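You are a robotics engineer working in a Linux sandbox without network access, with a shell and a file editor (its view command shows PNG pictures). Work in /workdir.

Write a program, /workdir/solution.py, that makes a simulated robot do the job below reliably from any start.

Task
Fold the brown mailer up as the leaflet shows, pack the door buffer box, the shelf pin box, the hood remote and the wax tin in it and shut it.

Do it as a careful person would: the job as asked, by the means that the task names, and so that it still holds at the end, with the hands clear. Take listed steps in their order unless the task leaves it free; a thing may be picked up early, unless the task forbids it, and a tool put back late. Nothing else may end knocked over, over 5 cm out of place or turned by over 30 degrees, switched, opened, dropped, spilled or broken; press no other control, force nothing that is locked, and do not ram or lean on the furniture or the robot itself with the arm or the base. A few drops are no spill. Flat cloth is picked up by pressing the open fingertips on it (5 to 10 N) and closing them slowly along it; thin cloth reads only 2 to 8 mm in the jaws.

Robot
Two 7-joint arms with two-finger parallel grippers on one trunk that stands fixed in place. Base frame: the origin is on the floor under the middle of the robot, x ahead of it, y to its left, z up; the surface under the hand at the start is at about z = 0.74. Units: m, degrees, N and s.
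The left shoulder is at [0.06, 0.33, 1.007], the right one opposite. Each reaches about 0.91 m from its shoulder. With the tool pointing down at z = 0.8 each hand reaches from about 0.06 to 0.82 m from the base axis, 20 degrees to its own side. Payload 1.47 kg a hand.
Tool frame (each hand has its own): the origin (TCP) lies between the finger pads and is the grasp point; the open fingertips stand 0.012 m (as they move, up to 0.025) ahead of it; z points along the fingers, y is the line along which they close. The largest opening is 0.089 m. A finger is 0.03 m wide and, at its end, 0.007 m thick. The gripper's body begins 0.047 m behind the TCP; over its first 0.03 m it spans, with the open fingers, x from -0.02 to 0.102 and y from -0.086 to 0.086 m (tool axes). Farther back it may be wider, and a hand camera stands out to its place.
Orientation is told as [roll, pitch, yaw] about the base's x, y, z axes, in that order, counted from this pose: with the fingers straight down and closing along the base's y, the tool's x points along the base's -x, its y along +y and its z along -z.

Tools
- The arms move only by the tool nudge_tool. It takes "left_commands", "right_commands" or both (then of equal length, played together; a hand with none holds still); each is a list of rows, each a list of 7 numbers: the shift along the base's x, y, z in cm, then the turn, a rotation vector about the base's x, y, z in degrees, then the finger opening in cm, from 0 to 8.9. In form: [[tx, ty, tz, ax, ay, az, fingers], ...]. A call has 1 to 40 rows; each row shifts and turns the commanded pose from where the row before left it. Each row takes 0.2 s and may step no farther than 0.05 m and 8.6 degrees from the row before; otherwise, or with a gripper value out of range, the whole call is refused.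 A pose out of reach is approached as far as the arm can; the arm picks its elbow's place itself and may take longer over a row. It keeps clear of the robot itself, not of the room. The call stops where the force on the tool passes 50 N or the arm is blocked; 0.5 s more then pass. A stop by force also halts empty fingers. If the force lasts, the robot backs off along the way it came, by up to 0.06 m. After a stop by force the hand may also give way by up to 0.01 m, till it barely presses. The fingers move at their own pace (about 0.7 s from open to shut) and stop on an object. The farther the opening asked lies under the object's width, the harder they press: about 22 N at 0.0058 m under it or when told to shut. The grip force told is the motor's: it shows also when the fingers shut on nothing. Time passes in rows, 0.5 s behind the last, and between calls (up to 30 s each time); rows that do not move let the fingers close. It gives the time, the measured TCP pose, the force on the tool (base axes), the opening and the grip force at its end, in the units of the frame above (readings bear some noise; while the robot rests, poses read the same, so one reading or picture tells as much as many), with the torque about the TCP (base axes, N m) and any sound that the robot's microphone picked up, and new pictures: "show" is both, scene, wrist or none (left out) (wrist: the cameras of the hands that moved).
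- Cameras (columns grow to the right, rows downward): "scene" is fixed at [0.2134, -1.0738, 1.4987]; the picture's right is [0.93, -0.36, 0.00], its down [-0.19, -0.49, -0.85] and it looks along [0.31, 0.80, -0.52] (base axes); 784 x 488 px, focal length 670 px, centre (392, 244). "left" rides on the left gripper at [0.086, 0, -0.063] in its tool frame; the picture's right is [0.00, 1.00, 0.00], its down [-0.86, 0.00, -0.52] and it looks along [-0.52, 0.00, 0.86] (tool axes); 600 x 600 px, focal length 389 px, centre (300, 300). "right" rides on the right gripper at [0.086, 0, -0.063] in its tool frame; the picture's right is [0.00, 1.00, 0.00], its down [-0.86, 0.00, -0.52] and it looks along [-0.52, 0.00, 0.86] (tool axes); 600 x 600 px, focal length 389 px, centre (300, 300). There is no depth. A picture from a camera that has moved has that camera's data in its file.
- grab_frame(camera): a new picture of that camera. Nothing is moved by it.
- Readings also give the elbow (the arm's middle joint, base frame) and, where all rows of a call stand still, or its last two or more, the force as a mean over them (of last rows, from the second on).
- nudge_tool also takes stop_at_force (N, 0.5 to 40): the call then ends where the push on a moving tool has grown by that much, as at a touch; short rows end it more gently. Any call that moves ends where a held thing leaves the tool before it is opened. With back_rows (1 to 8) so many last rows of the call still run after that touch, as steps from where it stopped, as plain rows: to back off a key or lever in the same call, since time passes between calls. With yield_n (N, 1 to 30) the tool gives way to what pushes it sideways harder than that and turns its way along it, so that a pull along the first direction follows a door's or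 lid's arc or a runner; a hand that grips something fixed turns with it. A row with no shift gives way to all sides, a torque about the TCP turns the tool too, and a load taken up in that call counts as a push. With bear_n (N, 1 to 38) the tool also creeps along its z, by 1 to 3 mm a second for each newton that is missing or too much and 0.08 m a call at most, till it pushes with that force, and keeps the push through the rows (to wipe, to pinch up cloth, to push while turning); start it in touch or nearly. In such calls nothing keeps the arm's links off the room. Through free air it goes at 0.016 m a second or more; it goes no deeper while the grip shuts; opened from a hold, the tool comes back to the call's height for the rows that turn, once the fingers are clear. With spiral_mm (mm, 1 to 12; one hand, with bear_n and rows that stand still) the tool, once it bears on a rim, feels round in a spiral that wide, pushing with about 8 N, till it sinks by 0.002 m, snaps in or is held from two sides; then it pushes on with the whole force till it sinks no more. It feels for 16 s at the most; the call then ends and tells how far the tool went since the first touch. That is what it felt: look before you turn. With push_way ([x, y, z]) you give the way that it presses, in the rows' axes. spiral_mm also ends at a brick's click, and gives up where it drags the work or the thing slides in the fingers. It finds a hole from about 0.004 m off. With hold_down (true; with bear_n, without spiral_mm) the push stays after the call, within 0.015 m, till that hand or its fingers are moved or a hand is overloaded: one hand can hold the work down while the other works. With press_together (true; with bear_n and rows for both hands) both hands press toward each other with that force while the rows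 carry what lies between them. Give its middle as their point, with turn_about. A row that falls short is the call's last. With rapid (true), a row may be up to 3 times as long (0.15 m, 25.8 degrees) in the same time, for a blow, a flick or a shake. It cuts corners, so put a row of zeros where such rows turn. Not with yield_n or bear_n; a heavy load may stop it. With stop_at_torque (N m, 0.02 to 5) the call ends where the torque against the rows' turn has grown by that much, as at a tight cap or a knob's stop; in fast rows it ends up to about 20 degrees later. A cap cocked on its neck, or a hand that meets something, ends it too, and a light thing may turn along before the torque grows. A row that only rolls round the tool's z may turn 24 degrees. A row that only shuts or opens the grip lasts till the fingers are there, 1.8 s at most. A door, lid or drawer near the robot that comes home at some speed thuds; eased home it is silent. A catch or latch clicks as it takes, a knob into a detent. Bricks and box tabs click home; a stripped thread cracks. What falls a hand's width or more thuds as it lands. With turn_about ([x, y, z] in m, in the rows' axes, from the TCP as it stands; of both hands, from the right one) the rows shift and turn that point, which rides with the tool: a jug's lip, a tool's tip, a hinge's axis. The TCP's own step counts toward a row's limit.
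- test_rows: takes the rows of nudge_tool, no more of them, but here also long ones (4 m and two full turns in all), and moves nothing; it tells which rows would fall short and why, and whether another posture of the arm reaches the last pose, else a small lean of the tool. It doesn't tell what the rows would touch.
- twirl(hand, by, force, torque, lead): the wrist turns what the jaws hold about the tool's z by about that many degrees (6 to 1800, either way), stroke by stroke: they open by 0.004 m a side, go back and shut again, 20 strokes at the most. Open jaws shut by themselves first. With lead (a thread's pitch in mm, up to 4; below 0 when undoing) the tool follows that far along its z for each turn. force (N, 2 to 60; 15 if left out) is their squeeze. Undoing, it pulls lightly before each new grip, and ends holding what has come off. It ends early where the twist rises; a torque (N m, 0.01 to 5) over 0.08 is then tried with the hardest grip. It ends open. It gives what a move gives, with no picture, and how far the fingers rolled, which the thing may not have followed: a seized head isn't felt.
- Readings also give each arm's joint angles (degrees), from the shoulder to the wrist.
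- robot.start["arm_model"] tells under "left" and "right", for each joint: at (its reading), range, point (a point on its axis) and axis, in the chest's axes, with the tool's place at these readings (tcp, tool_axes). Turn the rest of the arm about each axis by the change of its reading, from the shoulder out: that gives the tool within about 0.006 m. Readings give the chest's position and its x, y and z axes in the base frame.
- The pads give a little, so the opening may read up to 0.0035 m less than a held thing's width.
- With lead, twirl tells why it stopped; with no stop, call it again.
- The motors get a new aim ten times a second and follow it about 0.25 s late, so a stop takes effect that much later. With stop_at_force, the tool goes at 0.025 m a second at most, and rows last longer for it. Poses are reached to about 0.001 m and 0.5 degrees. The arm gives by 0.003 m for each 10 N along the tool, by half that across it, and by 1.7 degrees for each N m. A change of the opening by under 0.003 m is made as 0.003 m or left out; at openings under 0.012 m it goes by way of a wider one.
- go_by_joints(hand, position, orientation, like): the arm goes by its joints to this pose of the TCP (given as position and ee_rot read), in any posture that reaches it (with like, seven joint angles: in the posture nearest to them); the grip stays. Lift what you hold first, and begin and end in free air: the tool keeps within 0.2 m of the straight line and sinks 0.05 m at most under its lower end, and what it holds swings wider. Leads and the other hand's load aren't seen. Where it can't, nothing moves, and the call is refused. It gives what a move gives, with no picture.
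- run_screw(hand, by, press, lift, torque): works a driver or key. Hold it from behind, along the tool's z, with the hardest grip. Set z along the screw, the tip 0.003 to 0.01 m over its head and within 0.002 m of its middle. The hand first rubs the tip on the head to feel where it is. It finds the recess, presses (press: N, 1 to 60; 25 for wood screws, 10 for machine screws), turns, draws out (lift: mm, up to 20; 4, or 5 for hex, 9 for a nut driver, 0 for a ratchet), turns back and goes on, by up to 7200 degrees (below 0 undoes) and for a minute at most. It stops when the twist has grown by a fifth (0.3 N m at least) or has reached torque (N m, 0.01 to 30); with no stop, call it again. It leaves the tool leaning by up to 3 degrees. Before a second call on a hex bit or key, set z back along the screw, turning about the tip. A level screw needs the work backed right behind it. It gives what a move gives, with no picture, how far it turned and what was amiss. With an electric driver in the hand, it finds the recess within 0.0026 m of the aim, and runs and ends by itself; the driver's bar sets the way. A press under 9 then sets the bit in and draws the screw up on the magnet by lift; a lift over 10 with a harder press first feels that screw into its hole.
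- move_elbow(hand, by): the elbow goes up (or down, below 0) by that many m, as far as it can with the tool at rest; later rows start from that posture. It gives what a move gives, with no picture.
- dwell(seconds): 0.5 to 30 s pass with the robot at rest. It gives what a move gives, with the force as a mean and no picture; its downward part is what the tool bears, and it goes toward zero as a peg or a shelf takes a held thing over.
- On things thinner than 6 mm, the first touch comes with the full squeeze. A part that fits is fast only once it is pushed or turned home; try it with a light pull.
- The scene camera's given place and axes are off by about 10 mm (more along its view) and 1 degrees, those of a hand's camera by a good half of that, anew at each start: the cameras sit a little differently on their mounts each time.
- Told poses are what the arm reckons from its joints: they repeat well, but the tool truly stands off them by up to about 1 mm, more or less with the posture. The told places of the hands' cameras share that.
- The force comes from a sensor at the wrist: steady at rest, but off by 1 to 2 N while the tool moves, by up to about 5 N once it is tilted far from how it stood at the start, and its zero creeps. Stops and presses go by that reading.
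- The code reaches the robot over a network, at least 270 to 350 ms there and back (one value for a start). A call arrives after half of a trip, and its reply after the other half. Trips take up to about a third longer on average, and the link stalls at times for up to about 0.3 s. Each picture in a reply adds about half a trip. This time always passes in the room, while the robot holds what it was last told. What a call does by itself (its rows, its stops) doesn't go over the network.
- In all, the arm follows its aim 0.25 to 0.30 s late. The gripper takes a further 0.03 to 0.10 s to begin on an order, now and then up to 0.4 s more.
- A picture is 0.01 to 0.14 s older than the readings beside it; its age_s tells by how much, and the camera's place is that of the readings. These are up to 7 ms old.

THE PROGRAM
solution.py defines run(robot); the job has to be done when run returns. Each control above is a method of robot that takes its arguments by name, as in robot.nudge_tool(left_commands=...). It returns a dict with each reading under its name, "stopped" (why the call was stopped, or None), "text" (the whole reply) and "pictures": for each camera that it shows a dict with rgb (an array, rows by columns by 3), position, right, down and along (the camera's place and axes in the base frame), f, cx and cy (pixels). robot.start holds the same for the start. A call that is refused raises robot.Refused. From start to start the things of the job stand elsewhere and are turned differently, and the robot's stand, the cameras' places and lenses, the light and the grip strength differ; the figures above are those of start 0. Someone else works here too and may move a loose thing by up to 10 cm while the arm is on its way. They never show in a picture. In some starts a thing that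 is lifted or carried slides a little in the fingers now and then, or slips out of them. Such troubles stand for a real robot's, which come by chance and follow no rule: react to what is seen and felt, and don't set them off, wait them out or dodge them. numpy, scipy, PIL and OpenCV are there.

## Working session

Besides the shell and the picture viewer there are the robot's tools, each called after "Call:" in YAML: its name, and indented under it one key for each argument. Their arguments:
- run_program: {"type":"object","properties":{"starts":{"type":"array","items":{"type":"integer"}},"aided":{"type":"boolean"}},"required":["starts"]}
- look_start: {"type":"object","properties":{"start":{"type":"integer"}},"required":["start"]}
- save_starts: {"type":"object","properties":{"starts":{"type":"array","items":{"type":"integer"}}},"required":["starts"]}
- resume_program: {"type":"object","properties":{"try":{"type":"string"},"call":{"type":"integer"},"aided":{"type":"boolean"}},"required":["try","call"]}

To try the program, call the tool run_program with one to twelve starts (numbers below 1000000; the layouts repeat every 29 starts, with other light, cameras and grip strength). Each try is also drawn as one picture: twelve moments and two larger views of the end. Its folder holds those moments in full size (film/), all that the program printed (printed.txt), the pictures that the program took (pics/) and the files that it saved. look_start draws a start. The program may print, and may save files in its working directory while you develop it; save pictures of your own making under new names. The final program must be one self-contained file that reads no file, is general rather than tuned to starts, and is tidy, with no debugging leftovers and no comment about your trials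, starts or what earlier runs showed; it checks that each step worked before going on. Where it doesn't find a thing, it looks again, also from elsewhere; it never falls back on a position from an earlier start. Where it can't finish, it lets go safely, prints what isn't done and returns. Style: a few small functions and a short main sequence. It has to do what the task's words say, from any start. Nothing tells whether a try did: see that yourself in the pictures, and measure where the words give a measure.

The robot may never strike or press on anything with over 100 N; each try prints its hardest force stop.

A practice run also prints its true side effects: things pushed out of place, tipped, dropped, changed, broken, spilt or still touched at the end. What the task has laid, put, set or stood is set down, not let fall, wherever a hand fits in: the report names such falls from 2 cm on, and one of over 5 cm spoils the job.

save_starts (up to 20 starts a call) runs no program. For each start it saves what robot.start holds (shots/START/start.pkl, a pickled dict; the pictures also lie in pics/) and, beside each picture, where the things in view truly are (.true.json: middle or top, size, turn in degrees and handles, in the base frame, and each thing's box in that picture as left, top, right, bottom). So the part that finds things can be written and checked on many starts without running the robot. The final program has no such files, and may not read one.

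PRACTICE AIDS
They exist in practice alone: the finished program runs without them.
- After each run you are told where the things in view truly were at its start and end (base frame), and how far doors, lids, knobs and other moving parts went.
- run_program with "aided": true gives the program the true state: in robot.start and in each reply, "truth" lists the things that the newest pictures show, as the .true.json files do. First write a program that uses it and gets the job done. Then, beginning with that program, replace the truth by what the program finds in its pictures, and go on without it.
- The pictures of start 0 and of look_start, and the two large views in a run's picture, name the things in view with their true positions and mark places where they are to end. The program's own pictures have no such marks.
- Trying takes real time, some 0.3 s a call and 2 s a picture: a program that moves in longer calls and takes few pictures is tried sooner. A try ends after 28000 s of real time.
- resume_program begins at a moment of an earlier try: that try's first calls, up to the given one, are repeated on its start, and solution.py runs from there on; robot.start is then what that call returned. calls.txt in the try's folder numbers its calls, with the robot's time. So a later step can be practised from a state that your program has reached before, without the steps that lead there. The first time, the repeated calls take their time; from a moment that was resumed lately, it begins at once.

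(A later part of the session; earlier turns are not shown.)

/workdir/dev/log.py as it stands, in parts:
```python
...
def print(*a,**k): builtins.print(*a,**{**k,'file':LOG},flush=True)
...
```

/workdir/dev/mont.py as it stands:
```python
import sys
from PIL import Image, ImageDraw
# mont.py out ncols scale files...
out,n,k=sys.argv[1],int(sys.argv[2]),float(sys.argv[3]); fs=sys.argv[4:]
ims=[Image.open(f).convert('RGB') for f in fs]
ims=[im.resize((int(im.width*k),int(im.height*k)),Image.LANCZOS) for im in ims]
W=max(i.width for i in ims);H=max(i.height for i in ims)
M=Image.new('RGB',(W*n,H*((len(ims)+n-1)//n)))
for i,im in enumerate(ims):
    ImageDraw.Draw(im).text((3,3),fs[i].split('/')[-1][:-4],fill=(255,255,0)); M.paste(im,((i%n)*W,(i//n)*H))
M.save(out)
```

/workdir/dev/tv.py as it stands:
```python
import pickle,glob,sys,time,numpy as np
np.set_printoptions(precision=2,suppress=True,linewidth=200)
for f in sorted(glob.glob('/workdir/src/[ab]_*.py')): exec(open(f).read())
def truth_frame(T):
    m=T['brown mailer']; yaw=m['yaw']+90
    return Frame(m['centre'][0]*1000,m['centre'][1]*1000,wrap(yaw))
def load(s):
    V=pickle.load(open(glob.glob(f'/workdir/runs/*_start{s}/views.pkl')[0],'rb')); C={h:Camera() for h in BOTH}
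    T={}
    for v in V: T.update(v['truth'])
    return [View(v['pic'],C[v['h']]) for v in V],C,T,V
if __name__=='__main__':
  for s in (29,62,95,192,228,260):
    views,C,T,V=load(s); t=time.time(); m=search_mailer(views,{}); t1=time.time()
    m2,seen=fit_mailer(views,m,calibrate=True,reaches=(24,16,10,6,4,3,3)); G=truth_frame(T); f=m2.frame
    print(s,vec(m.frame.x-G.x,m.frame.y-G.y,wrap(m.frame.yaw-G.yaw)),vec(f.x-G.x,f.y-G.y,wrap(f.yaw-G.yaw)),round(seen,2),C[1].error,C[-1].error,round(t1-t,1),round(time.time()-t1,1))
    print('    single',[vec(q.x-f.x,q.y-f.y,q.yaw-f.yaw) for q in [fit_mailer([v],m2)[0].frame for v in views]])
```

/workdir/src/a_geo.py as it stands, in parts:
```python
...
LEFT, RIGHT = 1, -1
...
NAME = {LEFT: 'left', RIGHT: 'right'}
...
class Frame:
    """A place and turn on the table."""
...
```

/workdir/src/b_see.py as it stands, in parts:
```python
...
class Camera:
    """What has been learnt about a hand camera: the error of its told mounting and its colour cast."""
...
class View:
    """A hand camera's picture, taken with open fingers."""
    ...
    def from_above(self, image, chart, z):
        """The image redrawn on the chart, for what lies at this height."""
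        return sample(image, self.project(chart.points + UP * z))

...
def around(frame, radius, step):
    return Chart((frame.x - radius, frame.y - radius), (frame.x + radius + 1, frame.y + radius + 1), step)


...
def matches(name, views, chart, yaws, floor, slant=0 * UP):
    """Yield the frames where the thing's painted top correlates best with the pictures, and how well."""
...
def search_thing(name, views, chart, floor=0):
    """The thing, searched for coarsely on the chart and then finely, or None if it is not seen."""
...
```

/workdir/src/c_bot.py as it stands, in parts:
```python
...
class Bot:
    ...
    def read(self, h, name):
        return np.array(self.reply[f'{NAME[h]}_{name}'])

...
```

```bash
cd /workdir && cat src/f_fold.py; cat dev/log.py; cat dev/tr.sh
```

```text
# ---------------------------------------------------------------- folding the walls

def against(frame, point, side, axes):
    """Shut fingertips beside a point in the card, just touching it from that side."""
    return frame.pose(point + side * (1.5 + 15 * abs(axes[:, 0] @ side) + 7 * abs(axes[:, 1] @ side)), axes)


def come_down(bot, h, pose, height=110):
    """Go over the pose with the fingertips at this height, and down to it."""
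    bot.move(h, pose.at_height(height + 25), pose)


def pin_down(bot, h, pose, force=24):
    come_down(bot, h, pose.shifted(15 * UP))
    bot.hold(h, pose, force)


def on_flap(frame, h):
    return frame.pose((0, h * 203, 6), attitude(h * 90, 12, h * 90), 76)


def front_pose(frame, angle, gap=0):
    """The flank of the shut fingers lifts the front wall by its edge, then their tips push on its face."""
    lean = ramp(angle, [20, 120], [5, 14])
    axes = leaning(-90, [-lean, -ramp(angle, [40, 120], [0, 12])])
    crease, along, below = vec(-59 - gap, -48, 1.5), vec(-cos(angle), 0, sin(angle)), vec(-sin(angle), 0, -cos(angle))
    if angle >= 90 - lean:
        return against(frame, crease + ramp(angle, [78, 130], [49, 46]) * along, below, axes)
    edge = crease + 62 * along + 1.5 * below + (ramp(angle, [0, 4, 20, 45], [0, 1, 1, 0]), 0, 0)
    return frame.pose(edge + axes[:, 2] * ramp(angle, [0, 60], [10, 13]) - 7 * vec(cos(lean), 0, sin(lean)), axes)


def fold_front(bot, scene):
    frame, start = scene.frame, max(scene.folds['front'] - 3, 0)
    park(bot, frame, {LEFT: 0, RIGHT: -90}, width=0)
    pin_down(bot, LEFT, frame.pose((28, -22, 3), attitude(0, 40, 80)))
    first = front_pose(frame, start, 10)
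    bot.move(RIGHT, first.shifted(frame.axes @ (0, -80, 0)).at_height(110), first.at_height(90), first)
    bot.move(RIGHT, *[front_pose(frame, a) for a in span(start, 143, 3)], step=4)
    bot.move(RIGHT, *[front_pose(frame, a, 5) for a in span(135, 70, 10)])
    bot.shift(RIGHT, frame.axes @ (-20, -60, 60))
    bot.let_up([LEFT], 60)
    scene.check(any_angle('front', 68))


def pry(bot, frame, h, edge, crease, normal, axes, force, stops):
    """Lift a flat panel by the friction of one pad on its cut edge. Tells whether it came along."""
    def pad(point):
        return frame.pose(point, axes, 60, normal)

    def push(angle):
        return rot(axis, -angle) @ frame.axes.T @ bot.force(h)

    axis = np.cross(edge - crease, UP)
    come_down(bot, h, pad(edge + 7 * normal + 25 * UP), 100)
    low, bite = max(bot.touch(h, pad(edge + 7 * normal)) - 1.5, -4), 2
    bot.move(h, pad(edge + 7 * normal + low * UP))
    for _ in range(5):
        bot.move(h, pad(edge - bite * normal + low * UP), step=1.5)
        missing = force - push(0) @ (normal - 0.6 * UP)
        if missing < 1:
            break
        bite += np.clip(0.8 * missing, 2, 5)
    for start, stop in zip(stops, stops[1:]):
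        bot.move(h, *[pad(crease + rot(axis, a) @ (edge - crease - bite * normal) + UP * ramp(a, [0, 20], [low, 0.5]))
                      for a in span(start, stop, 200 / np.linalg.norm(axis))[1:]])
        felt = push(stop) @ normal
        if felt < 1.5:
            break
        bite += np.clip(0.7 * (force - felt), -2, 3)
    bot.move(h, pad(crease + rot(axis, stop - 4) @ (edge - crease) * (1 + 10 / np.linalg.norm(axis))), step=6)
    return felt >= 1.5


def back_pose(frame, angle, gap=None):
    """One open finger behind the right wing leads the lid and the back wall over."""
    axes = leaning(-90, [ramp(angle, [15, 35], [8, 0]), -ramp(angle, [60, 130], [20, 8])])
    gap = -ramp(angle, [8, 12, 30, 45], [0, 3, 3, 0]) if gap is None else gap
    u, z, _ = 167 * level(angle) - ramp(angle, [8, 25], [17, 22]) * level(max(angle, 90))
    return frame.pose((59 + u + gap, -120, 1.5 + z), axes, 76, (1, 0, 0))


def lift_back(bot, scene):
    """Pry the lid off the table by its wing, and push it up as far as the holding hand allows."""
    frame, start = scene.frame, scene.folds['back'] - 2
    park(bot, frame, {LEFT: 90, RIGHT: -108}, width=56)
    pin_down(bot, LEFT, frame.pose((-8, 50, 6), attitude(90, 12, 90), 56))
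    if start > 4 or pry(bot, frame, RIGHT, vec(221, -117, 0), vec(59, -117, 0), level(-18),
                        leaning(-108, 6 * level(-18) + 18 * level(-108)), 6, (0, 10, 25, 40, 52)):
        start = start if start > 4 else 8
        bot.move(RIGHT, *[back_pose(frame, a, 10) for a in span(start + 27, start, 14)])
        bot.move(RIGHT, *[back_pose(frame, a) for a in span(start, 82, 3)], step=12)
        bot.move(RIGHT, *[back_pose(frame, a) for a in span(75, 30, 8)], step=25)
    bot.shift(RIGHT, frame.axes @ (5, -30, 70))
    bot.let_up([LEFT], 60)
    scene.check(any_angle('back', 33), [{'lid': 1}])


def fold_back(bot, scene):
    frame, start = scene.frame, scene.folds['back']
    park(bot, frame, {LEFT: 90, RIGHT: -90}, width=76)
    pin_down(bot, LEFT, on_flap(frame, LEFT))
    first = back_pose(frame, start - 3, 8)
    bot.move(RIGHT, first.shifted(frame.axes @ (0, -60, 70)), first.shifted(50 * UP), first)
    bot.move(RIGHT, *[back_pose(frame, a) for a in span(start, 149, 5)])
    bot.move(RIGHT, *[back_pose(frame, a) for a in span(140, 60, 8)], step=25)
    bot.shift(RIGHT, frame.axes @ (0, -100, 0))
    bot.let_up([LEFT], 60)
    scene.check(any_angle('back', 69))


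def back_ear_pose(frame, s, wall, angle, gap=0):
    """The hand lies low beside the ear, under the wing, and stands up as it comes in."""
    angles, tilt = [20, 45, 70, 90, 115, 140, 165], rot((0, 1, 0), 90 - wall)
    axes = attitude(s * ramp(angle, angles, [0, 30, 60, 85, 90, 90, 90]), ramp(angle, angles, [45, 42, 36, 24, 16, 16, 22]),
                    s * ramp(angle, angles, [90, 112, 120, 125, 150, 180, 180]))
    behind = level(s * angle)
    point = tilt @ (40 * level(s * (angle + 90)) + ramp(angle, [20, 70], [20, 14]) * UP)
    return against(frame, point + (59, s * 95, 1.5) + gap * behind, tilt @ behind, axes)


def front_ear_pose(frame, s, wall, angle, gap=0):
    """The upright hand turns with the ear."""
    point = rot((0, 1, 0), wall - 90) @ (ramp(angle, [40, 80, 125, 150], [38, 34, 34, 38]) * level(s * (90 - angle))
                                         + ramp(angle, [80, 100], [56, 18]) * UP)
    u, v, _ = point + (-59, s * 95, 0) + (16.5 + gap) * level(s * (180 - angle))
    return frame.pose((u, v, 25), attitude(-s * angle))


def fold_ears(bot, scene, s):
    frame, folds = scene.frame, scene.folds
    park(bot, frame, {s: 0, -s: -s * 90}, width=0)
    pin_down(bot, -s, on_flap(frame, -s))
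    if folds['back ear', s] < 65:
        pose, start = partial(back_ear_pose, frame, s, folds['back']), folds['back ear', s] - 15
        outside = pose(start, 8).shifted(frame.axes @ (10, s * 70, 60))
        bot.move(s, outside.at_height(110), outside, pose(start, 8))
        bot.move(s, *map(pose, [*span(start, 162, 5), *span(150, 70, 8)]))
        bot.shift(s, frame.axes @ (0, s * 40, 60))
    if folds['front ear', s] < 65:
        pose, start = partial(front_ear_pose, frame, s, folds['front']), folds['front ear', s]
        bot.move(s, bot.aim[s].at_height(110), pose(start, 14).at_height(110), pose(start, 14))
        bot.move(s, *map(pose, [*span(start, 162, 5), *span(150, 70, 8)]))
        bot.shift(s, frame.axes @ (0, s * 20, 90))
    bot.let_up([-s], 60)
    scene.check(any_angle('front', folds['front']), any_angle('back', folds['back']),
                any_angle(('back ear', s), 82), any_angle(('front ear', s), 82))


# ---------------------------------------------------------------- rolling the side walls in

def flap_point(outer, top, inner, along):
    """How far out from the side's crease, and how high, a point on the inner wall's back lies."""
    return (63.1 * level(outer) + 6.7 * level(top) + along * level(inner) + 1.5 * level(inner - 90))[:2] + (0, 1.5)


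def shut_at(frame, s, out, z):
    """Shut fingertips with their inner face this far out from the side's crease."""
    return frame.pose((-8, s * (105.3 + out), z), attitude(180))


def astride(frame, s, out, z, width, lean=0):
    """Open fingers astride the side wall, the inner one this far out from its crease."""
    return frame.pose((-8, s * (98.3 + out), z), attitude(180, lean, s * 90), width, (0, -s, 0))


def raising_pose(frame, s, angle, gap=0):
    """The fingers lift the flap by its end, then push on its back."""
    outer = ramp(angle, [22, 67, 94, 136], [0, 14, 45, 92])
    out, z = flap_point(outer, outer + ramp(angle, [22, 67], [0, 10]), angle, 60.4 if angle < 90 else 44)
    return shut_at(frame, s, out + gap, z - 16.4 * (angle < 90))


def rolling_pose(frame, s, angle):
    out, z = flap_point(90, ramp(angle, [185, 215], [155, 180]), angle, ramp(angle, [185, 215, 245], [37, 44, 55]))
    return astride(frame, s, out, z, 2 - out, ramp(angle, [185, 215], [13, 0]))


def drawing_pose(frame, h, wall):
    """Open fingertips on the bevels of two ears whose walls stand at this angle."""
    u, z, _ = rot(UP, wall) @ (50.6, 44, 0)
    return frame.pose((0, h * ramp(wall, [60, 90], [100, 97]), z - ramp(wall, [60, 70], [0.5, 1.5])),
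                      attitude(h * 90), min(104 + 2 * u, OPEN))


def draw_ears_together(bot, frame, h):
    """Bear lightly on two ears and close the fingers till their walls stand upright; then take a deeper
    hold and do it again. Tells whether the ears are held."""
    first = drawing_pose(frame, h, 54)
    for attempt in range(4):
        bot.move(h, bot.aim[h].shifted(25 * UP), first.shifted(20 * UP))
        bot.touch(h, first)
        bot.move(h, *[drawing_pose(frame, h, a) for a in span(57, 88, 3)])
        if attempt and bot.force(h)[2] > 2:
            return True
    return False


def roll_in(bot, frame, s):
    """Crease the standing flap's top, lead its inner wall down and press the tabs home.
    Tells whether the two walls lie together."""
    bot.move(s, *[shut_at(frame, s, *at) for at in ((-2, 79), (-8, 75), (-14, 70), (-16, 66))], step=5)
    bot.move(s, pressed(s, shut_at(frame, s, -19, 66), 11), step=3)
    bot.move(s, shut_at(frame, s, -15, 65), step=6)
    bot.move(s, astride(frame, s, -30, 70, 70), astride(frame, s, -30, 69, 70, 13),
             *[rolling_pose(frame, s, a) for a in span(185, 245, 6)], step=6, turn=4)
    bot.move(s, *[astride(frame, s, out, 14.5, width) for out, width in ((-18, 20), (-12, 14), (-3, 0))], step=3)
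    thickness = bot.grip(s, 0)
    bot.grip(s, 24)
    bot.shift(s, 70 * UP)
    bot.move(s, shut_at(frame, s, -10, 82))
    bot.move(s, shut_at(frame, s, -10, 67))
    bot.move(s, pressed(s, shut_at(frame, s, -10, 66), 24), step=4)
    bot.move(s, shut_at(frame, s, -10, 68), shut_at(frame, s, -10, 110), step=8)
    return 6 < thickness < 12


def flap_angle(scene, s):
    return sum(scene.folds[name, s] for name in ('outer', 'top', 'inner'))


def fold_side(bot, scene, s):
    frame, start, out = scene.frame, flap_angle(scene, s), level(s * 90)
    park(bot, frame, {s: 180, -s: -s * 90}, width=30)
    pin_down(bot, -s, frame.pose((0, -s * 35, 6), attitude(-s * 90, 24, -s * 90), 30))
    rolled = False
    if start > 15 or pry(bot, frame, s, 228.5 * out, 165.5 * out, out, attitude(180, 6, s * 90), 7.5, (0, 15, 30, 45, 62)):
        start = np.clip(start, 22, 85)
        first = raising_pose(frame, s, start, 10)
        bot.move(s, first.at_height(bot.aim[s].at[2] - TABLE), first)
        bot.move(s, *[raising_pose(frame, s, a) for a in span(start, 136, 4)], step=12)
        bot.move(s, shut_at(frame, s, 90, 100), shut_at(frame, s, 90, 79))
        bot.let_up([-s], 90)
        if flap_angle(scene, -s) > 250:
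            pin_down(bot, -s, frame.pose((0, -s * 95, 66), attitude(-s * 90)), 10)
        rolled = (flap_angle(scene, -s) > 250 or draw_ears_together(bot, frame, -s)) and roll_in(bot, frame, s)
    bot.let_up([-s], 50)
    shapes = [(90, 90, 90)] * int(rolled) + [(0, 0, 0), (0, 0, 22), (15, 5, 30), (30, 5, 30), (45, 10, 30), (55, 50, 30), (60, 60, 60)]
    walls = {'front': 90, 'back': 90, **{(ear, side): 88 for ear in ('front ear', 'back ear') for side in BOTH}}
    scene.check([dict(zip((('outer', s), ('top', s), ('inner', s)), shape)) for shape in shapes],
                [walls] * int(rolled) + [{name: scene.folds[name] for name in walls}])


# ======== dev layer
import pickle, time, traceback
np.set_printoptions(precision=1, suppress=True, linewidth=200)
Frame.__repr__ = lambda s: f'F({s.x:.1f},{s.y:.1f},{s.yaw:.1f})'
TR = {}
import builtins
LOG=open('log.txt','w')
def print(*a,**k): builtins.print(*a,**{**k,'file':LOG},flush=True)
def resumed(bot,run):
    d=pickle.load(open(f'/workdir/runs/{run}/scene.pkl','rb')); sc=Scene.__new__(Scene); sc.bot=bot
    for h in BOTH: bot.cameras[h].error,bot.cameras[h].gain=d['cams'][h]
    sc.edge=Frame(d['edge'][0],0,d['edge'][1]); sh=DESK.points.shape[:2]; sc.table=np.unpackbits(d['table'])[:sh[0]*sh[1]].reshape(sh)>0
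    for c in ('scene','left','right'): bot.robot.grab_frame(camera=c)
    F,A=truth_mailer(); sc.mailer=Mailer(F,{k:v for k,v in A.items() if abs(v)>2}); sc.goal=work_place(sc); sc.things={}
    for n in KINDS:
        t=TR.get(n)
        if t: c=np.array(t['centre'])*1000; sc.things[n]=Thing(n,Frame(c[0],c[1],t['yaw']+90*(n=='hood remote')),3*(abs(F.local(c))[:2]<(59,95)).all())
    SC.append(sc); report(0,sc); return sc
def guarded(f):
    try: f()
    except Exception as e: print('FAILED',repr(e),[f'{f.name}:{f.lineno}' for f in traceback.extract_tb(e.__traceback__) if f.name not in ('g','<lambda>','until')]); builtins.print('FAILED')
def short(k): return (''.join(w[0] for w in k[0].split())+k[0][1]*(k[0] in('top','wing'))+'RxL'[k[1]+1]) if isinstance(k,tuple) else k[0]
def tkey(n):
    w=n.split(); s={'left':1,'right':-1}.get(w[0])
    if s is None: return w[0]
    return ({'front':'front ear','back':'back ear','outer':'outer','inner':'inner','wall':'top','lid':'wing'}[w[1]],s)
def truth_mailer():
    T=TR
    if 'brown mailer' not in T: return None
    m=T['brown mailer']; F=Frame(m['centre'][0]*1000,m['centre'][1]*1000,wrap(m['yaw']+90))
    if 'left outer wall' in T and 'right outer wall' in T:
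        d=np.array(T['left outer wall']['pivot'])-np.array(T['right outer wall']['pivot']); F=Frame(F.x,F.y,wrap(azimuth_of(d)-90))
    a={tkey(k):t['now'] for k,t in T.items() if 'now' in t}
    for k,t in T.items():
        if k.endswith(' ear') and k.split()[1] not in a:
            ax=np.array(t['axis']); ax=ax*np.sign(ax[2]+1e-9); a[k.split()[1]]=np.degrees(np.arctan2(ax[2],(F.axes.T@ax)[0]*(1 if 'back' in k else -1))) if ax[2]>.1 else 0
    return F,a
def inside(n):
    import inspect
    return any(f.function==n for f in inspect.stack(0)[:9])
class Spy:
    def __init__(s,r): s.r=r; s.start=r.start; s.Refused=r.Refused; s.n=0
    def __getattr__(s,k):
        def call(**kw):
            rep=getattr(s.r,k)(**kw); s.n+=1
            if k=='grab_frame' and rep.get('truth'):
                tr=rep['truth']; tr=tr['things'] if isinstance(tr,dict) else tr
                TR.update({t['name'].replace('brown mailer ',''):t for t in tr})
            for l in rep['text'].split('\n'):
                if k!='grab_frame' and not inside('let_up') and l and not l.startswith(('t:','left_','right_','chest','pictures')) and 'joints allow' not in l and 'changed by as much' not in l and not ('stop_at_force' in kw and 'grown' in l) and not l.startswith(QUIET): print(f'  >{s.n}',l[:150])
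            if k!='grab_frame': trace(s.n,k,kw,rep)
            return rep
        return call
TRACE=open('trace.txt','w'); SC=[]
def trace(n,k,kw,rep):
    import inspect
    F=SC[0].frame if SC else BASE; b=Bot.__new__(Bot); b.reply=rep
    names=[f.function for f in inspect.stack(0)[2:9] if f.function not in ('move','move_both','shift','g','<lambda>','until','do_job','f','guarded','run','<module>')][:2]
    o=f'{n} t{rep["t"]:.0f} '+'<'.join(names)+' '+(rep['stopped'] or '')[:12]
    for h in BOTH:
        mv=NAME[h]+'_commands' in kw or kw.get('hand')==NAME[h]
        if mv or np.linalg.norm(b.force(h))>2: o+=f" |{NAME[h][0].upper() if mv else NAME[h][0]} {F.local(b.tip(h))} F{F.axes.T@b.force(h)} w{b.pose(h).width:.0f}"+(f" q{b.read(h,'joint angles').round().astype(int)}" if mv else '')
    tr=rep.get('truth')
    if tr:
        tr=tr['things'] if isinstance(tr,dict) else tr; keepTR=dict(TR); TR.clear(); TR.update({t['name'].replace('brown mailer ',''):t for t in tr})
        t=truth_mailer(); TR.clear(); TR.update(keepTR)
        if t: o+=f' T{F.local(t[0].origin)[:2]} {wrap(t[0].yaw-F.yaw):.1f} '+' '.join(f'{short(k)}={v:.0f}' for k,v in t[1].items() if abs(v)>2)
    TRACE.write(' '.join(o.split()).replace('[ ','[').replace(' ]',']')+'\n'); TRACE.flush()
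QUIET=('hardest press','stops so far')
NOISE='let_up'
def hook(owner,name,after=None,before=None):
    f=getattr(owner,name) if owner else globals()[name]
    def g(*a,**k):
        if before: before(*a,**k)
        r=f(*a,**k)
        if after: after(r,*a,**k)
        return r
    setattr(owner,name,g) if owner else globals().__setitem__(name,g)
def report(seen,sc,*a):
    t=truth_mailer(); f=sc.frame
    if t:
        F,A=t; o=f'err{vec(f.x-F.x,f.y-F.y,wrap(f.yaw-F.yaw))} '+' '.join(f"{short(k)}={v:.0f}/{A.get(k,-99):.0f}" for k,v in sc.folds.items() if abs(v)>.5 or abs(A.get(k,0))>2)
    else: o=' '.join(f"{short(k)}={v:.0f}" for k,v in sc.folds.items() if abs(v)>.5)
    print(f'#{sc.bot.robot.n} {f} {seen or 0:.2f} {o}')
def keep(sc):
    pickle.dump(dict(cams={h:(c.error,c.gain) for h,c in sc.bot.cameras.items()},edge=(sc.edge.x,sc.edge.yaw),table=np.packbits(sc.table)),open('scene.pkl','wb'))
hook(Scene,'check',report,lambda *a:TR.clear())
hook(Scene,'__init__',lambda r,sc,b:(SC.append(sc),report(0,sc),print('edge',sc.edge),keep(sc)))
def thing_seen(r,name,views,chart,floor=0):
    t=TR.get(name)
    if r is None: print('  not seen',name,t and t['centre'])
    elif t:
        e=vec(r.frame.x-t['centre'][0]*1000,r.frame.y-t['centre'][1]*1000,wrap(2*(r.frame.yaw-t['yaw']-90*(name=='hood remote')))/2*(name!='wax tin'))
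        if abs(e).max()>3.5: print('  thing off',name,r.frame,e,len(views))
hook(None,'search_thing',thing_seen)
def is_short(r,b,h):
    if r and not inside('let_up'): print(f'  SHORT {b.robot.n}',NAME[h],b.pose(h).at-b.aim[h].at,turn_of(b.pose(h).axes@b.aim[h].axes.T),b.force(h),b.read(h,'joint angles').round())
hook(Bot,'fell_short',is_short)
hook(None,'free_spot',lambda r,sc,h,t,z:print(f'#{sc.bot.robot.n} aside',t.name,t.frame,r[:2]))
def rep(bot,F,tag='',hands=BOTH,q=False):
    print(f'  {bot.robot.n}',tag,*[f"|{NAME[h][0]} {F.local(bot.tip(h))} F{F.axes.T@bot.force(h)} w{bot.pose(h).width:.0f}"+(f" q{bot.read(h,'joint angles').round().astype(int)}" if q else '') for h in hands])
for _n in ('drag','fold_front','lift_back','fold_back','fold_ears','fold_side','pack','fold_wing','crease_tuck','shut_lid'):
    hook(None,_n,None,lambda b,sc,*a,_n=_n:print(f'== {b.robot.n} {_n}',*a,f't={b.reply.get("t",0):.0f}'))
hook(None,'pry',lambda r,b,*a:r or print('  pry failed',b.robot.n))
hook(None,'roll_in',lambda r,b,*a:print('  roll_in',r))
hook(None,'set_down',lambda r,b,*a:abs(r)>1.5 and print('  set down',round(r,1)))
def box_seen(r,b,sc,h,name):
    t=TR.get(name); print('  in box',name,r and sc.frame.local(r.frame.origin)[:2],t and (sc.frame.local(np.array(t['centre'])*1000),t['yaw'],t['tilt']))
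hook(None,'look_in_box',box_seen)
#!/bin/bash
# tr.sh run from to [q]
awk -v a=$2 -v b=$3 '$1>=a && $1<=b' /workdir/runs/$1/trace.txt | if [ -z "$4" ]; then sed 's/ q\[[^]]*\]//g'; else cat; fi | sed -E 's/ t[0-9]+ / /; s/stopped in r/STOP/; s/<[a-z_]*//; s/\.[0-9]*//g' | sed -E "s/ (${5:-XX})=-?[0-9]+//g" | cut -c1-210
```

```bash
cd /workdir && ls runs | tail -20; dev/tr.sh 056_start192 116 160 | head -60; echo; grep -n "pry" runs/056_start29/trace.txt | head -14 | cut -c1-200
```

```text
049_start260
049_start29
049_start62
049_start95
050_start126
050_start192
050_start23
050_start29
050_start62
051_start62
052_start62
053_start29
054_start29
055_start29
056_start126
056_start192
056_start260
056_start29
056_start62
056_start95
116 travel |L [4 253 234] F[0 -0 0] w89 |R [18 -254 237] F[-0 -0 -0] w89 T[3 -0] 0 f=69
119 travel |L [-17 253 105] F[-0 -0 0] w56 |R [-15 -254 108] F[0 -0 -0] w56 T[0 -0] -0 f=69
120 come_down |L [-9 47 18] F[0 -0 0] w56 T[0 -0] 0 f=69
121 touch |L [-9 47 9] F[-0 -0 0] w56 T[0 -0] 0 f=69
122 touch STOP |L [-9 48 6] F[-0 -0 0] w56 T[0 -0] 0 f=69
123 bear |L [-9 48 5] F[-2 -1 24] w58 T[0 -0] 0 f=69
124 come_down |l [-9 48 5] F[-1 -2 23] w58 |R [202 -96 32] F[-0 -0 -0] w59 T[0 -0] 0 f=69
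125 touch |l [-9 48 5] F[-2 -1 24] w58 |R [203 -96 13] F[-0 -0 -0] w59 T[0 -0] 0 f=69
126 touch STOP |l [-9 48 5] F[-2 -1 24] w58 |R [203 -96 8] F[-0 -0 0] w59 T[0 -0] 0 f=69
127 pry |l [-9 48 5] F[-1 -1 24] w58 |R [203 -96 8] F[0 0 2] w59 T[0 -0] 0 f=69
128 pry |l [-9 48 5] F[-2 -1 24] w58 |R [197 -95 7] F[1 -1 2] w60 T[0 -0] 0 f=69
129 pry |l [-10 48 5] F[-2 -1 23] w58 |R [194 -95 7] F[5 -2 -0] w60 T[-0 -0] -0 f=69
130 pry |l [-10 48 5] F[-2 -1 23] w58 |R [191 -96 34] F[4 -2 -0] w60 T[-0 -0] -0 wiR=4 f=69 l=5 b=6
131 pry |l [-10 48 5] F[-2 -1 23] w58 |R [175 -92 73] F[-0 -0 -0] w59 T[-0 -0] -0 f=69
132 pry |l [-10 48 5] F[-2 -1 23] w58 |R [196 -95 68] F[-0 -0 -0] w59 T[-0 -0] -0 f=69
133 lift_back |l [-10 48 5] F[-1 -1 23] w58 |R [200 -124 138] F[-0 -0 -0] w59 T[-0 -0] -0 f=69
134 let_up STOP |L [-8 48 6] F[0 0 2] w56 T[-0 -0] -0 f=69
135 let_up |L [-12 49 63] F[-0 -0 -0] w56 T[-0 -0] -0 f=69
136 travel |L [8 255 237] F[-0 -0 -0] w88 |R [15 -254 237] F[-0 -0 -0] w89 T[-0 -0] -0 f=69
137 jump |L [10 255 237] F[0 -0 -0] w88 T[-0 -0] -0 f=69
140 travel |L [-15 254 109] F[-0 -0 0] w56 |R [-14 -254 108] F[-0 -0 -0] w56 T[0 -0] 0 f=69
141 come_down |L [-8 49 21] F[0 -0 0] w56 T[0 -0] -0 f=69
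142 touch |L [-8 49 12] F[-0 -0 0] w56 T[0 -0] -0 f=69
143 touch STOP |L [-8 49 6] F[-0 -0 0] w56 T[0 -0] -0 f=69
144 bear |L [-9 49 5] F[-2 -2 24] w58 T[0 -0] -0 f=69
145 come_down |l [-9 49 5] F[-2 -1 24] w58 |R [205 -96 32] F[-0 -0 -0] w59 T[0 -0] -0 f=69
146 touch |l [-9 49 5] F[-2 -1 24] w58 |R [204 -96 12] F[-0 -0 -0] w59 T[0 -0] -0 f=69
147 touch STOP |l [-9 49 5] F[-2 -1 24] w58 |R [204 -95 7] F[-0 -0 0] w59 T[0 -0] -0 f=69
148 pry |l [-9 49 5] F[-2 -2 24] w58 |R [204 -96 7] F[0 0 2] w59 T[1 -0] -0 f=69
149 pry |l [-9 49 5] F[-2 -1 24] w58 |R [196 -95 7] F[1 -1 2] w59 T[1 -0] -0 f=69
150 pry |l [-9 49 5] F[-2 -1 24] w58 |R [194 -96 7] F[5 -2 0] w60 T[0 -0] -0 f=69
151 pry |l [-9 49 5] F[-3 -1 25] w58 |R [191 -96 34] F[4 -3 -0] w60 T[0 -0] -0 wiR=5 f=69 l=5 b=6
152 pry |l [-9 49 5] F[-3 -1 25] w58 |R [175 -93 72] F[-0 -0 -0] w59 T[0 -0] -0 f=69
153 pry |l [-9 49 5] F[-3 -1 23] w58 |R [196 -95 68] F[-0 -0 -0] w59 T[0 -0] -0 f=69
154 lift_back |l [-9 49 5] F[-3 -1 23] w58 |R [200 -125 138] F[-0 -0 -0] w59 T[0 -0] -0 f=69
155 let_up STOP |L [-8 50 6] F[-0 -0 2] w55 T[0 0] -0 f=69
156 let_up |L [-9 49 63] F[-0 -0 0] w55 T[0 0] -0 f=69
157 travel |L [7 254 236] F[-0 0 -0] w89 |R [17 -255 237] F[-0 -0 -0] w89 T[0 0] -0 f=69
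160 travel |L [-15 254 106] F[-0 0 0] w56 |R [-14 -254 107] F[-0 -0 -0] w56 T[0 -0] -0 f=69

48:62 t136 come_down<pry |l [-10.7 50. 5.] F[-1.4 -1.3 23.] w58 |R [203.7 -96.2 33.4] F[0.7 0. 0.8] w59 q[9 45 0 82 24 52 103] T[-0.1 -1.1] 0.4 f=68
49:63 t137 touch<pry |l [-10.6 50. 4.9] F[-1.4 -1.4 23.3] w58 |R [203.6 -96.1 14.6] F[0.2 -0.3 0.5] w59 q[9 47 1 83 24 50 102] T[-0.1 -1.1] 0.4 f=68
50:64 t139 touch<pry stopped in r |l [-10.6 50. 4.9] F[-1.3 -1.4 22.8] w58 |R [202.4 -96.6 7.9] F[0.3 -0.3 0.2] w59 q[9 47 1 83 24 49 102] T[-0.1 -1.1] 0.4 f=68
51:65 t140 pry<lift_back |l [-10.7 50. 5.] F[-1.2 -1.5 22.7] w58 |R [205. -96.7 7.8] F[0.1 0.4 2.6] w59 q[9 48 1 83 24 49 102] T[-0.1 -1.1] 0.4 f=68
52:66 t143 pry<lift_back |l [-10.6 50. 4.9] F[-1.2 -1.5 22.7] w58 |R [198.1 -95.7 8.] F[1.1 -1.2 3.] w60 q[9 46 1 85 25 48 102] T[-0.1 -1.1] 0.4 f=68
53:67 t144 pry<lift_back |l [-10.7 50.2 4.9] F[-1.4 -1.1 23.] w58 |R [194.8 -95.2 8.] F[6. -1.5 1.1] w60 q[9 46 1 86 25 47 102] T[-0.1 -1.1] -0.6 f=68
54:68 t147 pry<lift_back |l [-10.9 50.3 4.8] F[-1.9 -0.7 23.2] w58 |R [191.5 -95.7 34.5] F[5.8 -1.4 0.2] w60 q[10 42 0 87 24 50 103] T[-0.1 -0.1] -0.6 wiR=4 f=68 l=5 b=6
55:69 t151 pry<lift_back |l [-10.8 50.3 4.9] F[-2.2 0.3 24.] w58 |R [178.7 -95. 73.6] F[4.1 -1.9 -0.4] w60 q[10 37 0 90 24 52 104] T[-0.1 -0.1] -0.6 wiR=10 f=68 l=12 b=15
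56:70 t154 pry<lift_back |l [-10.8 50.3 4.9] F[-2.6 0.5 24.5] w58 |R [156.6 -94.7 108.3] F[4.8 -2. 1.7] w60 q[11 30 0 96 24 54 105] T[-0.1 -0.1] -0.6 wiR=11 f=68 b=29 l=14
57:71 t157 pry<lift_back |l [-10.8 50.3 4.9] F[-2.2 0.3 23.7] w58 |R [133.4 -94.7 131.2] F[5.1 -2.1 2.7] w60 q[11 24 0 101 23 54 106] T[-0.1 -0.1] -0.6 wiR=11 f=68 b=40 l=14
58:72 t159 pry<lift_back |l [-10.8 50.3 4.9] F[-2.4 0.4 24.1] w58 |R [151.4 -95.4 135.] F[0.4 -0.2 0.5] w59 q[11 27 -1 95 23 57 106] T[-0.1 -0.1] -0.6 f=68 b=10
115:137 t353 come_down<pry |l [0.3 34.4 8.] F[-1.5 -1.3 25.3] w31 |R [-0.8 -205.4 29.7] F[0.2 0.3 1.] w60 q[109 -43 -104 135 -53 47 -135] T[1. -0.5] 0.1 feL=83 beL=77 f=55 b=54 feR=77 beR=77
116:138 t354 touch<pry |l [0.3 34.4 7.9] F[-1.6 -1. 25.4] w31 |R [-0.3 -205. 10.] F[-0.2 0.2 0.8] w60 q[112 -44 -108 134 -56 45 -133] T[1. -0.5] 0.1 feL=83 beL=77 f=55 b=54 feR=77 beR=77
117:139 t356 touch<pry stopped in r |l [0.3 34.4 7.9] F[-1.5 -1.3 25.1] w31 |R [-0.7 -206.3 3.7] F[0.4 0.3 1.] w60 q[112 -44 -109 134 -57 44 -133] T[1. -0.5] 0.1 feL=83 beL=77 f=55 b=54 feR=77 beR=77
```

```bash
cd /workdir && python3 dev/mont.py /tmp/m.png 3 0.6 runs/056_start29/pics/297_right.png runs/056_start29/pics/299_right.png runs/056_start29/pics/301_right.png runs/056_start29/pics/303_right.png runs/056_start62/pics/360_right.png runs/056_start62/pics/367_right.png; ls runs/056_start29/pics | tail -30 | tr '\n' ' '; ls runs/056_start62/pics | tail -20 | tr '\n' ' '
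```

```text
316_right.json 316_right.png 319_left.json 319_left.png 320_right.json 320_right.png 322_right.json 322_right.png 324_right.json 324_right.png 326_right.json 326_right.png 329_right.json 329_right.png 332_left.json 332_left.png 333_right.json 333_right.png 335_right.json 335_right.png 337_right.json 337_right.png 339_right.json 339_right.png 341_right.json 341_right.png 344_left.json 344_left.png 345_right.json 345_right.png 377_right.json 377_right.png 380_right.json 380_right.png 383_left.json 383_left.png 384_right.json 384_right.png 386_right.json 386_right.png 389_left.json 389_left.png 390_right.json 390_right.png 392_right.json 392_right.png 396_left.json 396_left.png 397_right.json 397_right.png 
```

View /tmp/m.png

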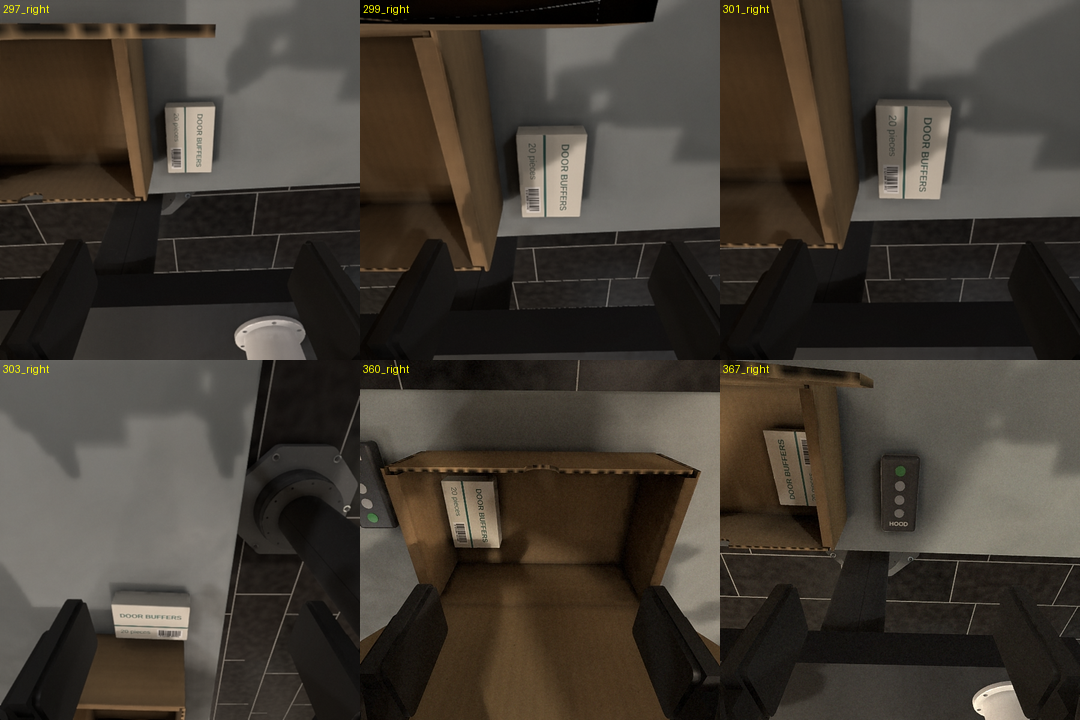

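```bash
cd /workdir && sed -n '/pack/,$p' runs/056_start29/log.txt | cut -c1-220 | head -50; echo; sed -n '/pack/,$p' runs/056_start62/log.txt | cut -c1-220 | head -50
```

```text
== 223 pack door buffer box t=570
  >233 stopped in row 7 (right hand): the held thing left the tool; the commanded pose is now the measured one
  not seen door buffer box [0.46, -0.201, 0.748]
  in box door buffer box None (array([ -28.3, -139.1,    8. ]), 177.0, 0)
  thing off door buffer box F(440.0,-200.0,178.0) [-20.   1.   1.] 1
  thing off door buffer box F(427.0,-287.0,90.0) [-33. -86. -87.] 1
  thing off door buffer box F(440.0,-200.0,178.0) [-20.   1.   1.] 1
  thing off door buffer box F(427.0,-289.0,90.0) [-33. -88. -87.] 1
  thing off door buffer box F(440.0,-200.0,178.0) [-20.   1.   1.] 1
  thing off door buffer box F(427.0,-286.0,90.0) [-33. -85. -87.] 1
  thing off door buffer box F(440.0,-200.0,178.0) [-20.   1.   1.] 1
  thing off door buffer box F(427.0,-286.0,90.0) [-33. -85. -87.] 1
  thing off door buffer box F(440.0,-200.0,178.0) [-20.   1.   1.] 1
  thing off door buffer box F(427.0,-287.0,90.0) [-33. -86. -87.] 1
FAILED Failed('the door buffer box could not be taken') ['guarded:1419', 'f:1512', 'do_job:1393', 'clear_away:912', 'pick:855']

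== 277 pack door buffer box t=700
  in box door buffer box [ -6.8 -61. ] (array([ -5.3, -61.7,  11. ]), 0.0, 0)
== 298 pack hood remote t=744
  >308 stopped in row 6 (right hand): the held thing left the tool; the commanded pose is now the measured one
  not seen hood remote [0.465, -0.11, 0.748]
  in box hood remote None (array([ -28. , -154.7,    8. ]), -90.0, 0)
  not seen hood remote [0.465, -0.11, 0.748]
  not seen hood remote [0.465, -0.11, 0.748]
  not seen hood remote [0.465, -0.11, 0.748]
  not seen hood remote [0.465, -0.11, 0.748]
  not seen hood remote [0.465, -0.11, 0.748]
FAILED Failed('the hood remote could not be taken') ['guarded:1419', 'f:1512', 'do_job:1393', 'clear_away:912', 'pick:855']
```

```bash
cd /workdir && cat runs/056_start29/pics/297_right.json; echo; cat dev/tv4.py | head -30; cat > dev/off.py <<'E'
import sys,json,pickle,glob
from PIL import Image
exec(''.join(open(f).read() for f in sorted(glob.glob('/workdir/src/*.py'))))
np.set_printoptions(precision=2,suppress=True,linewidth=200)
Frame.__repr__ = lambda s: f'F({s.x:.1f},{s.y:.1f},{s.yaw:.1f})'
def load(run,n,h,cal=None):
    d=pickle.load(open(f'/workdir/runs/{cal or run}/scene.pkl','rb')); c=Camera(); c.error,c.gain=d['cams'][h]
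    p=f'/workdir/runs/{run}/pics/{n:03d}_{NAME[h]}'; j=json.load(open(p+'.json')); j['rgb']=np.array(Image.open(p+'.png').convert('RGB'))
    if 'focal' in j: j['f']=j['focal']
    return View(j,c)
E
```

```text
{"position": [0.5456, -0.204, 0.9695], "right": [-0.0673, -0.9977, 0.0002], "down": [-0.8535, 0.0577, 0.5179], "along": [-0.5168, 0.0347, -0.8554], "f": 389.2, "cx": 300.0, "cy": 300.0, "age_s": 0.046}
exec(open('/workdir/dev/tv.py').read().split("if __name__")[0])
from collections import defaultdict
R=defaultdict(list); im=np.full((1000,900,3),255,np.uint8)
for s in (29,62,95,192,228,260):
    views,C,T,V=load(s); G=truth_frame(T); m,seen=fit_mailer(views,Mailer(G),calibrate=True,reaches=(16,10,6,4,3,3))
    pts,out,_=rim_points(m)
    for w in views:
        idx,nrm,found,n=find_rim(w,m,4); at=w.project(pts[idx]); k=np.sum((w.project(pts[idx]+out[idx])-at)*nrm,1)
        res=(found-np.sum(at*nrm,1))/k; face=np.sum(out[idx]*(w.place-pts[idx]),1)/(w.place[2]-740)
        for i,r,f in zip(idx,res,face):
            p=m.frame.local(pts[i]); R[(round(p[0],1),round(abs(p[1]),1))].append((r,f,p[2]>1))
A=np.array([x for v in R.values() for x in v])
for top in (0,1):
    for lo,hi in ((-3,-1),(-1,-.5),(-.5,-.2),(-.2,.2),(.2,.5),(.5,1),(1,3)):
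        a=A[(A[:,2]==top)&(A[:,1]>lo)&(A[:,1]<=hi)]
        if len(a): print(top,lo,hi,len(a),np.median(a[:,0]).round(2),np.std(a[:,0]).round(2))
im=np.full((760,1400,3),255,np.uint8)
for j,((u,v),r) in enumerate(sorted(R.items())):
    r=np.array(r); pass
    if len(r)>3:
        x=np.median(r[:,0]); c=(int(u*3+440),int(730-v*3)); cv2.circle(im,c,2,(0,0,255) if x>.5 else (255,0,0) if x<-.5 else (0,160,0),-1)
        if j%2==0: cv2.putText(im,f'{x:.1f}',(c[0]+3,c[1]-4),0,0.35,(0,0,0))
cv2.imwrite('dev/v.png',im)
```

```bash
cd /workdir && cat > /tmp/t.py <<'E'
exec(open('/workdir/dev/off.py').read())
ims=[]
for run,n,name,c in (('056_start29',297,'door buffer box',(460,-201)),('056_start29',299,'door buffer box',(460,-201)),('056_start29',301,'door buffer box',(460,-201)),('056_start62',367,'hood remote',(465,-110))):
    v=load(run,n,RIGHT); print(v.camera.error, v.place)
    ch=around(Frame(*c,0),90,3)
    print([(f,round(float(s),2)) for f,s in matches(name,[v],ch,np.arange(0,360,12),0)])
    print(search_thing(name,[v],ch))
    ch=around(Frame(*c,0),90,.5); im=np.exp(v.from_above(v.colours,ch,17))*70
    ims.append(im.clip(0,255).astype('u1'))
Image.fromarray(np.hstack(ims)).save('/tmp/m.png')
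E
python3 /tmp/t.py; dev/tr.sh 056_start29 294 304 q 'f|b|[a-z]+[LR]'; dev/tr.sh 056_start62 360 372 q 'f|b|[a-z]+[LR]'
```

```text
[-5.14 -1.68  5.75 -0.48 -0.52 -0.17  0.02] [ 545.6 -204.   969.5]
[(F(460.0,-201.0,180.0), 0.75), (F(421.0,-189.0,84.0), 0.43), (F(484.0,-141.0,180.0), 0.41), (F(523.0,-207.0,84.0), 0.39)]
<__main__.Thing object at 0x7f90eed223c0>
[-5.14 -1.68  5.75 -0.48 -0.52 -0.17  0.02] [ 544.2 -205.1  899.6]
[(F(457.0,-201.0,180.0), 0.66), (F(523.0,-228.0,264.0), 0.43), (F(433.0,-264.0,96.0), 0.41), (F(487.0,-141.0,0.0), 0.4)]
<__main__.Thing object at 0x7f90eea5d450>
[-5.14 -1.68  5.75 -0.48 -0.52 -0.17  0.02] [ 527.2 -201.7  899.5]
[(F(460.0,-201.0,180.0), 0.63), (F(520.0,-231.0,264.0), 0.58), (F(373.0,-291.0,264.0), 0.46), (F(427.0,-261.0,96.0), 0.43)]
<__main__.Thing object at 0x7f90eea5d590>
[-1.68  3.65  2.3   0.39  0.31 -0.65 -0.21] [ 550.2 -108.2  970.7]
[(F(465.0,-110.0,0.0), 0.61), (F(381.0,-161.0,96.0), 0.28), (F(384.0,-62.0,264.0), 0.27), (F(432.0,-32.0,180.0), 0.27)]
None
295 travel |R [-55 -222 83] F[-0 -0 1] w89 q[-14 -6 21 148 4 38 94] T[0 -0] -0
297 travel |R [-55 -261 155] F[0 0 1] w89 q[-19 -16 19 143 7 52 86] T[0 -0] -0
298 travel |L [57 181 304] F[0 -0 -0] w89 q[20 13 4 86 -1 81 114] |R [70 -44 301] F[0 0 1] w89 q[-4 16 34 85 -9 81 120] T[0 -0] -0
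```

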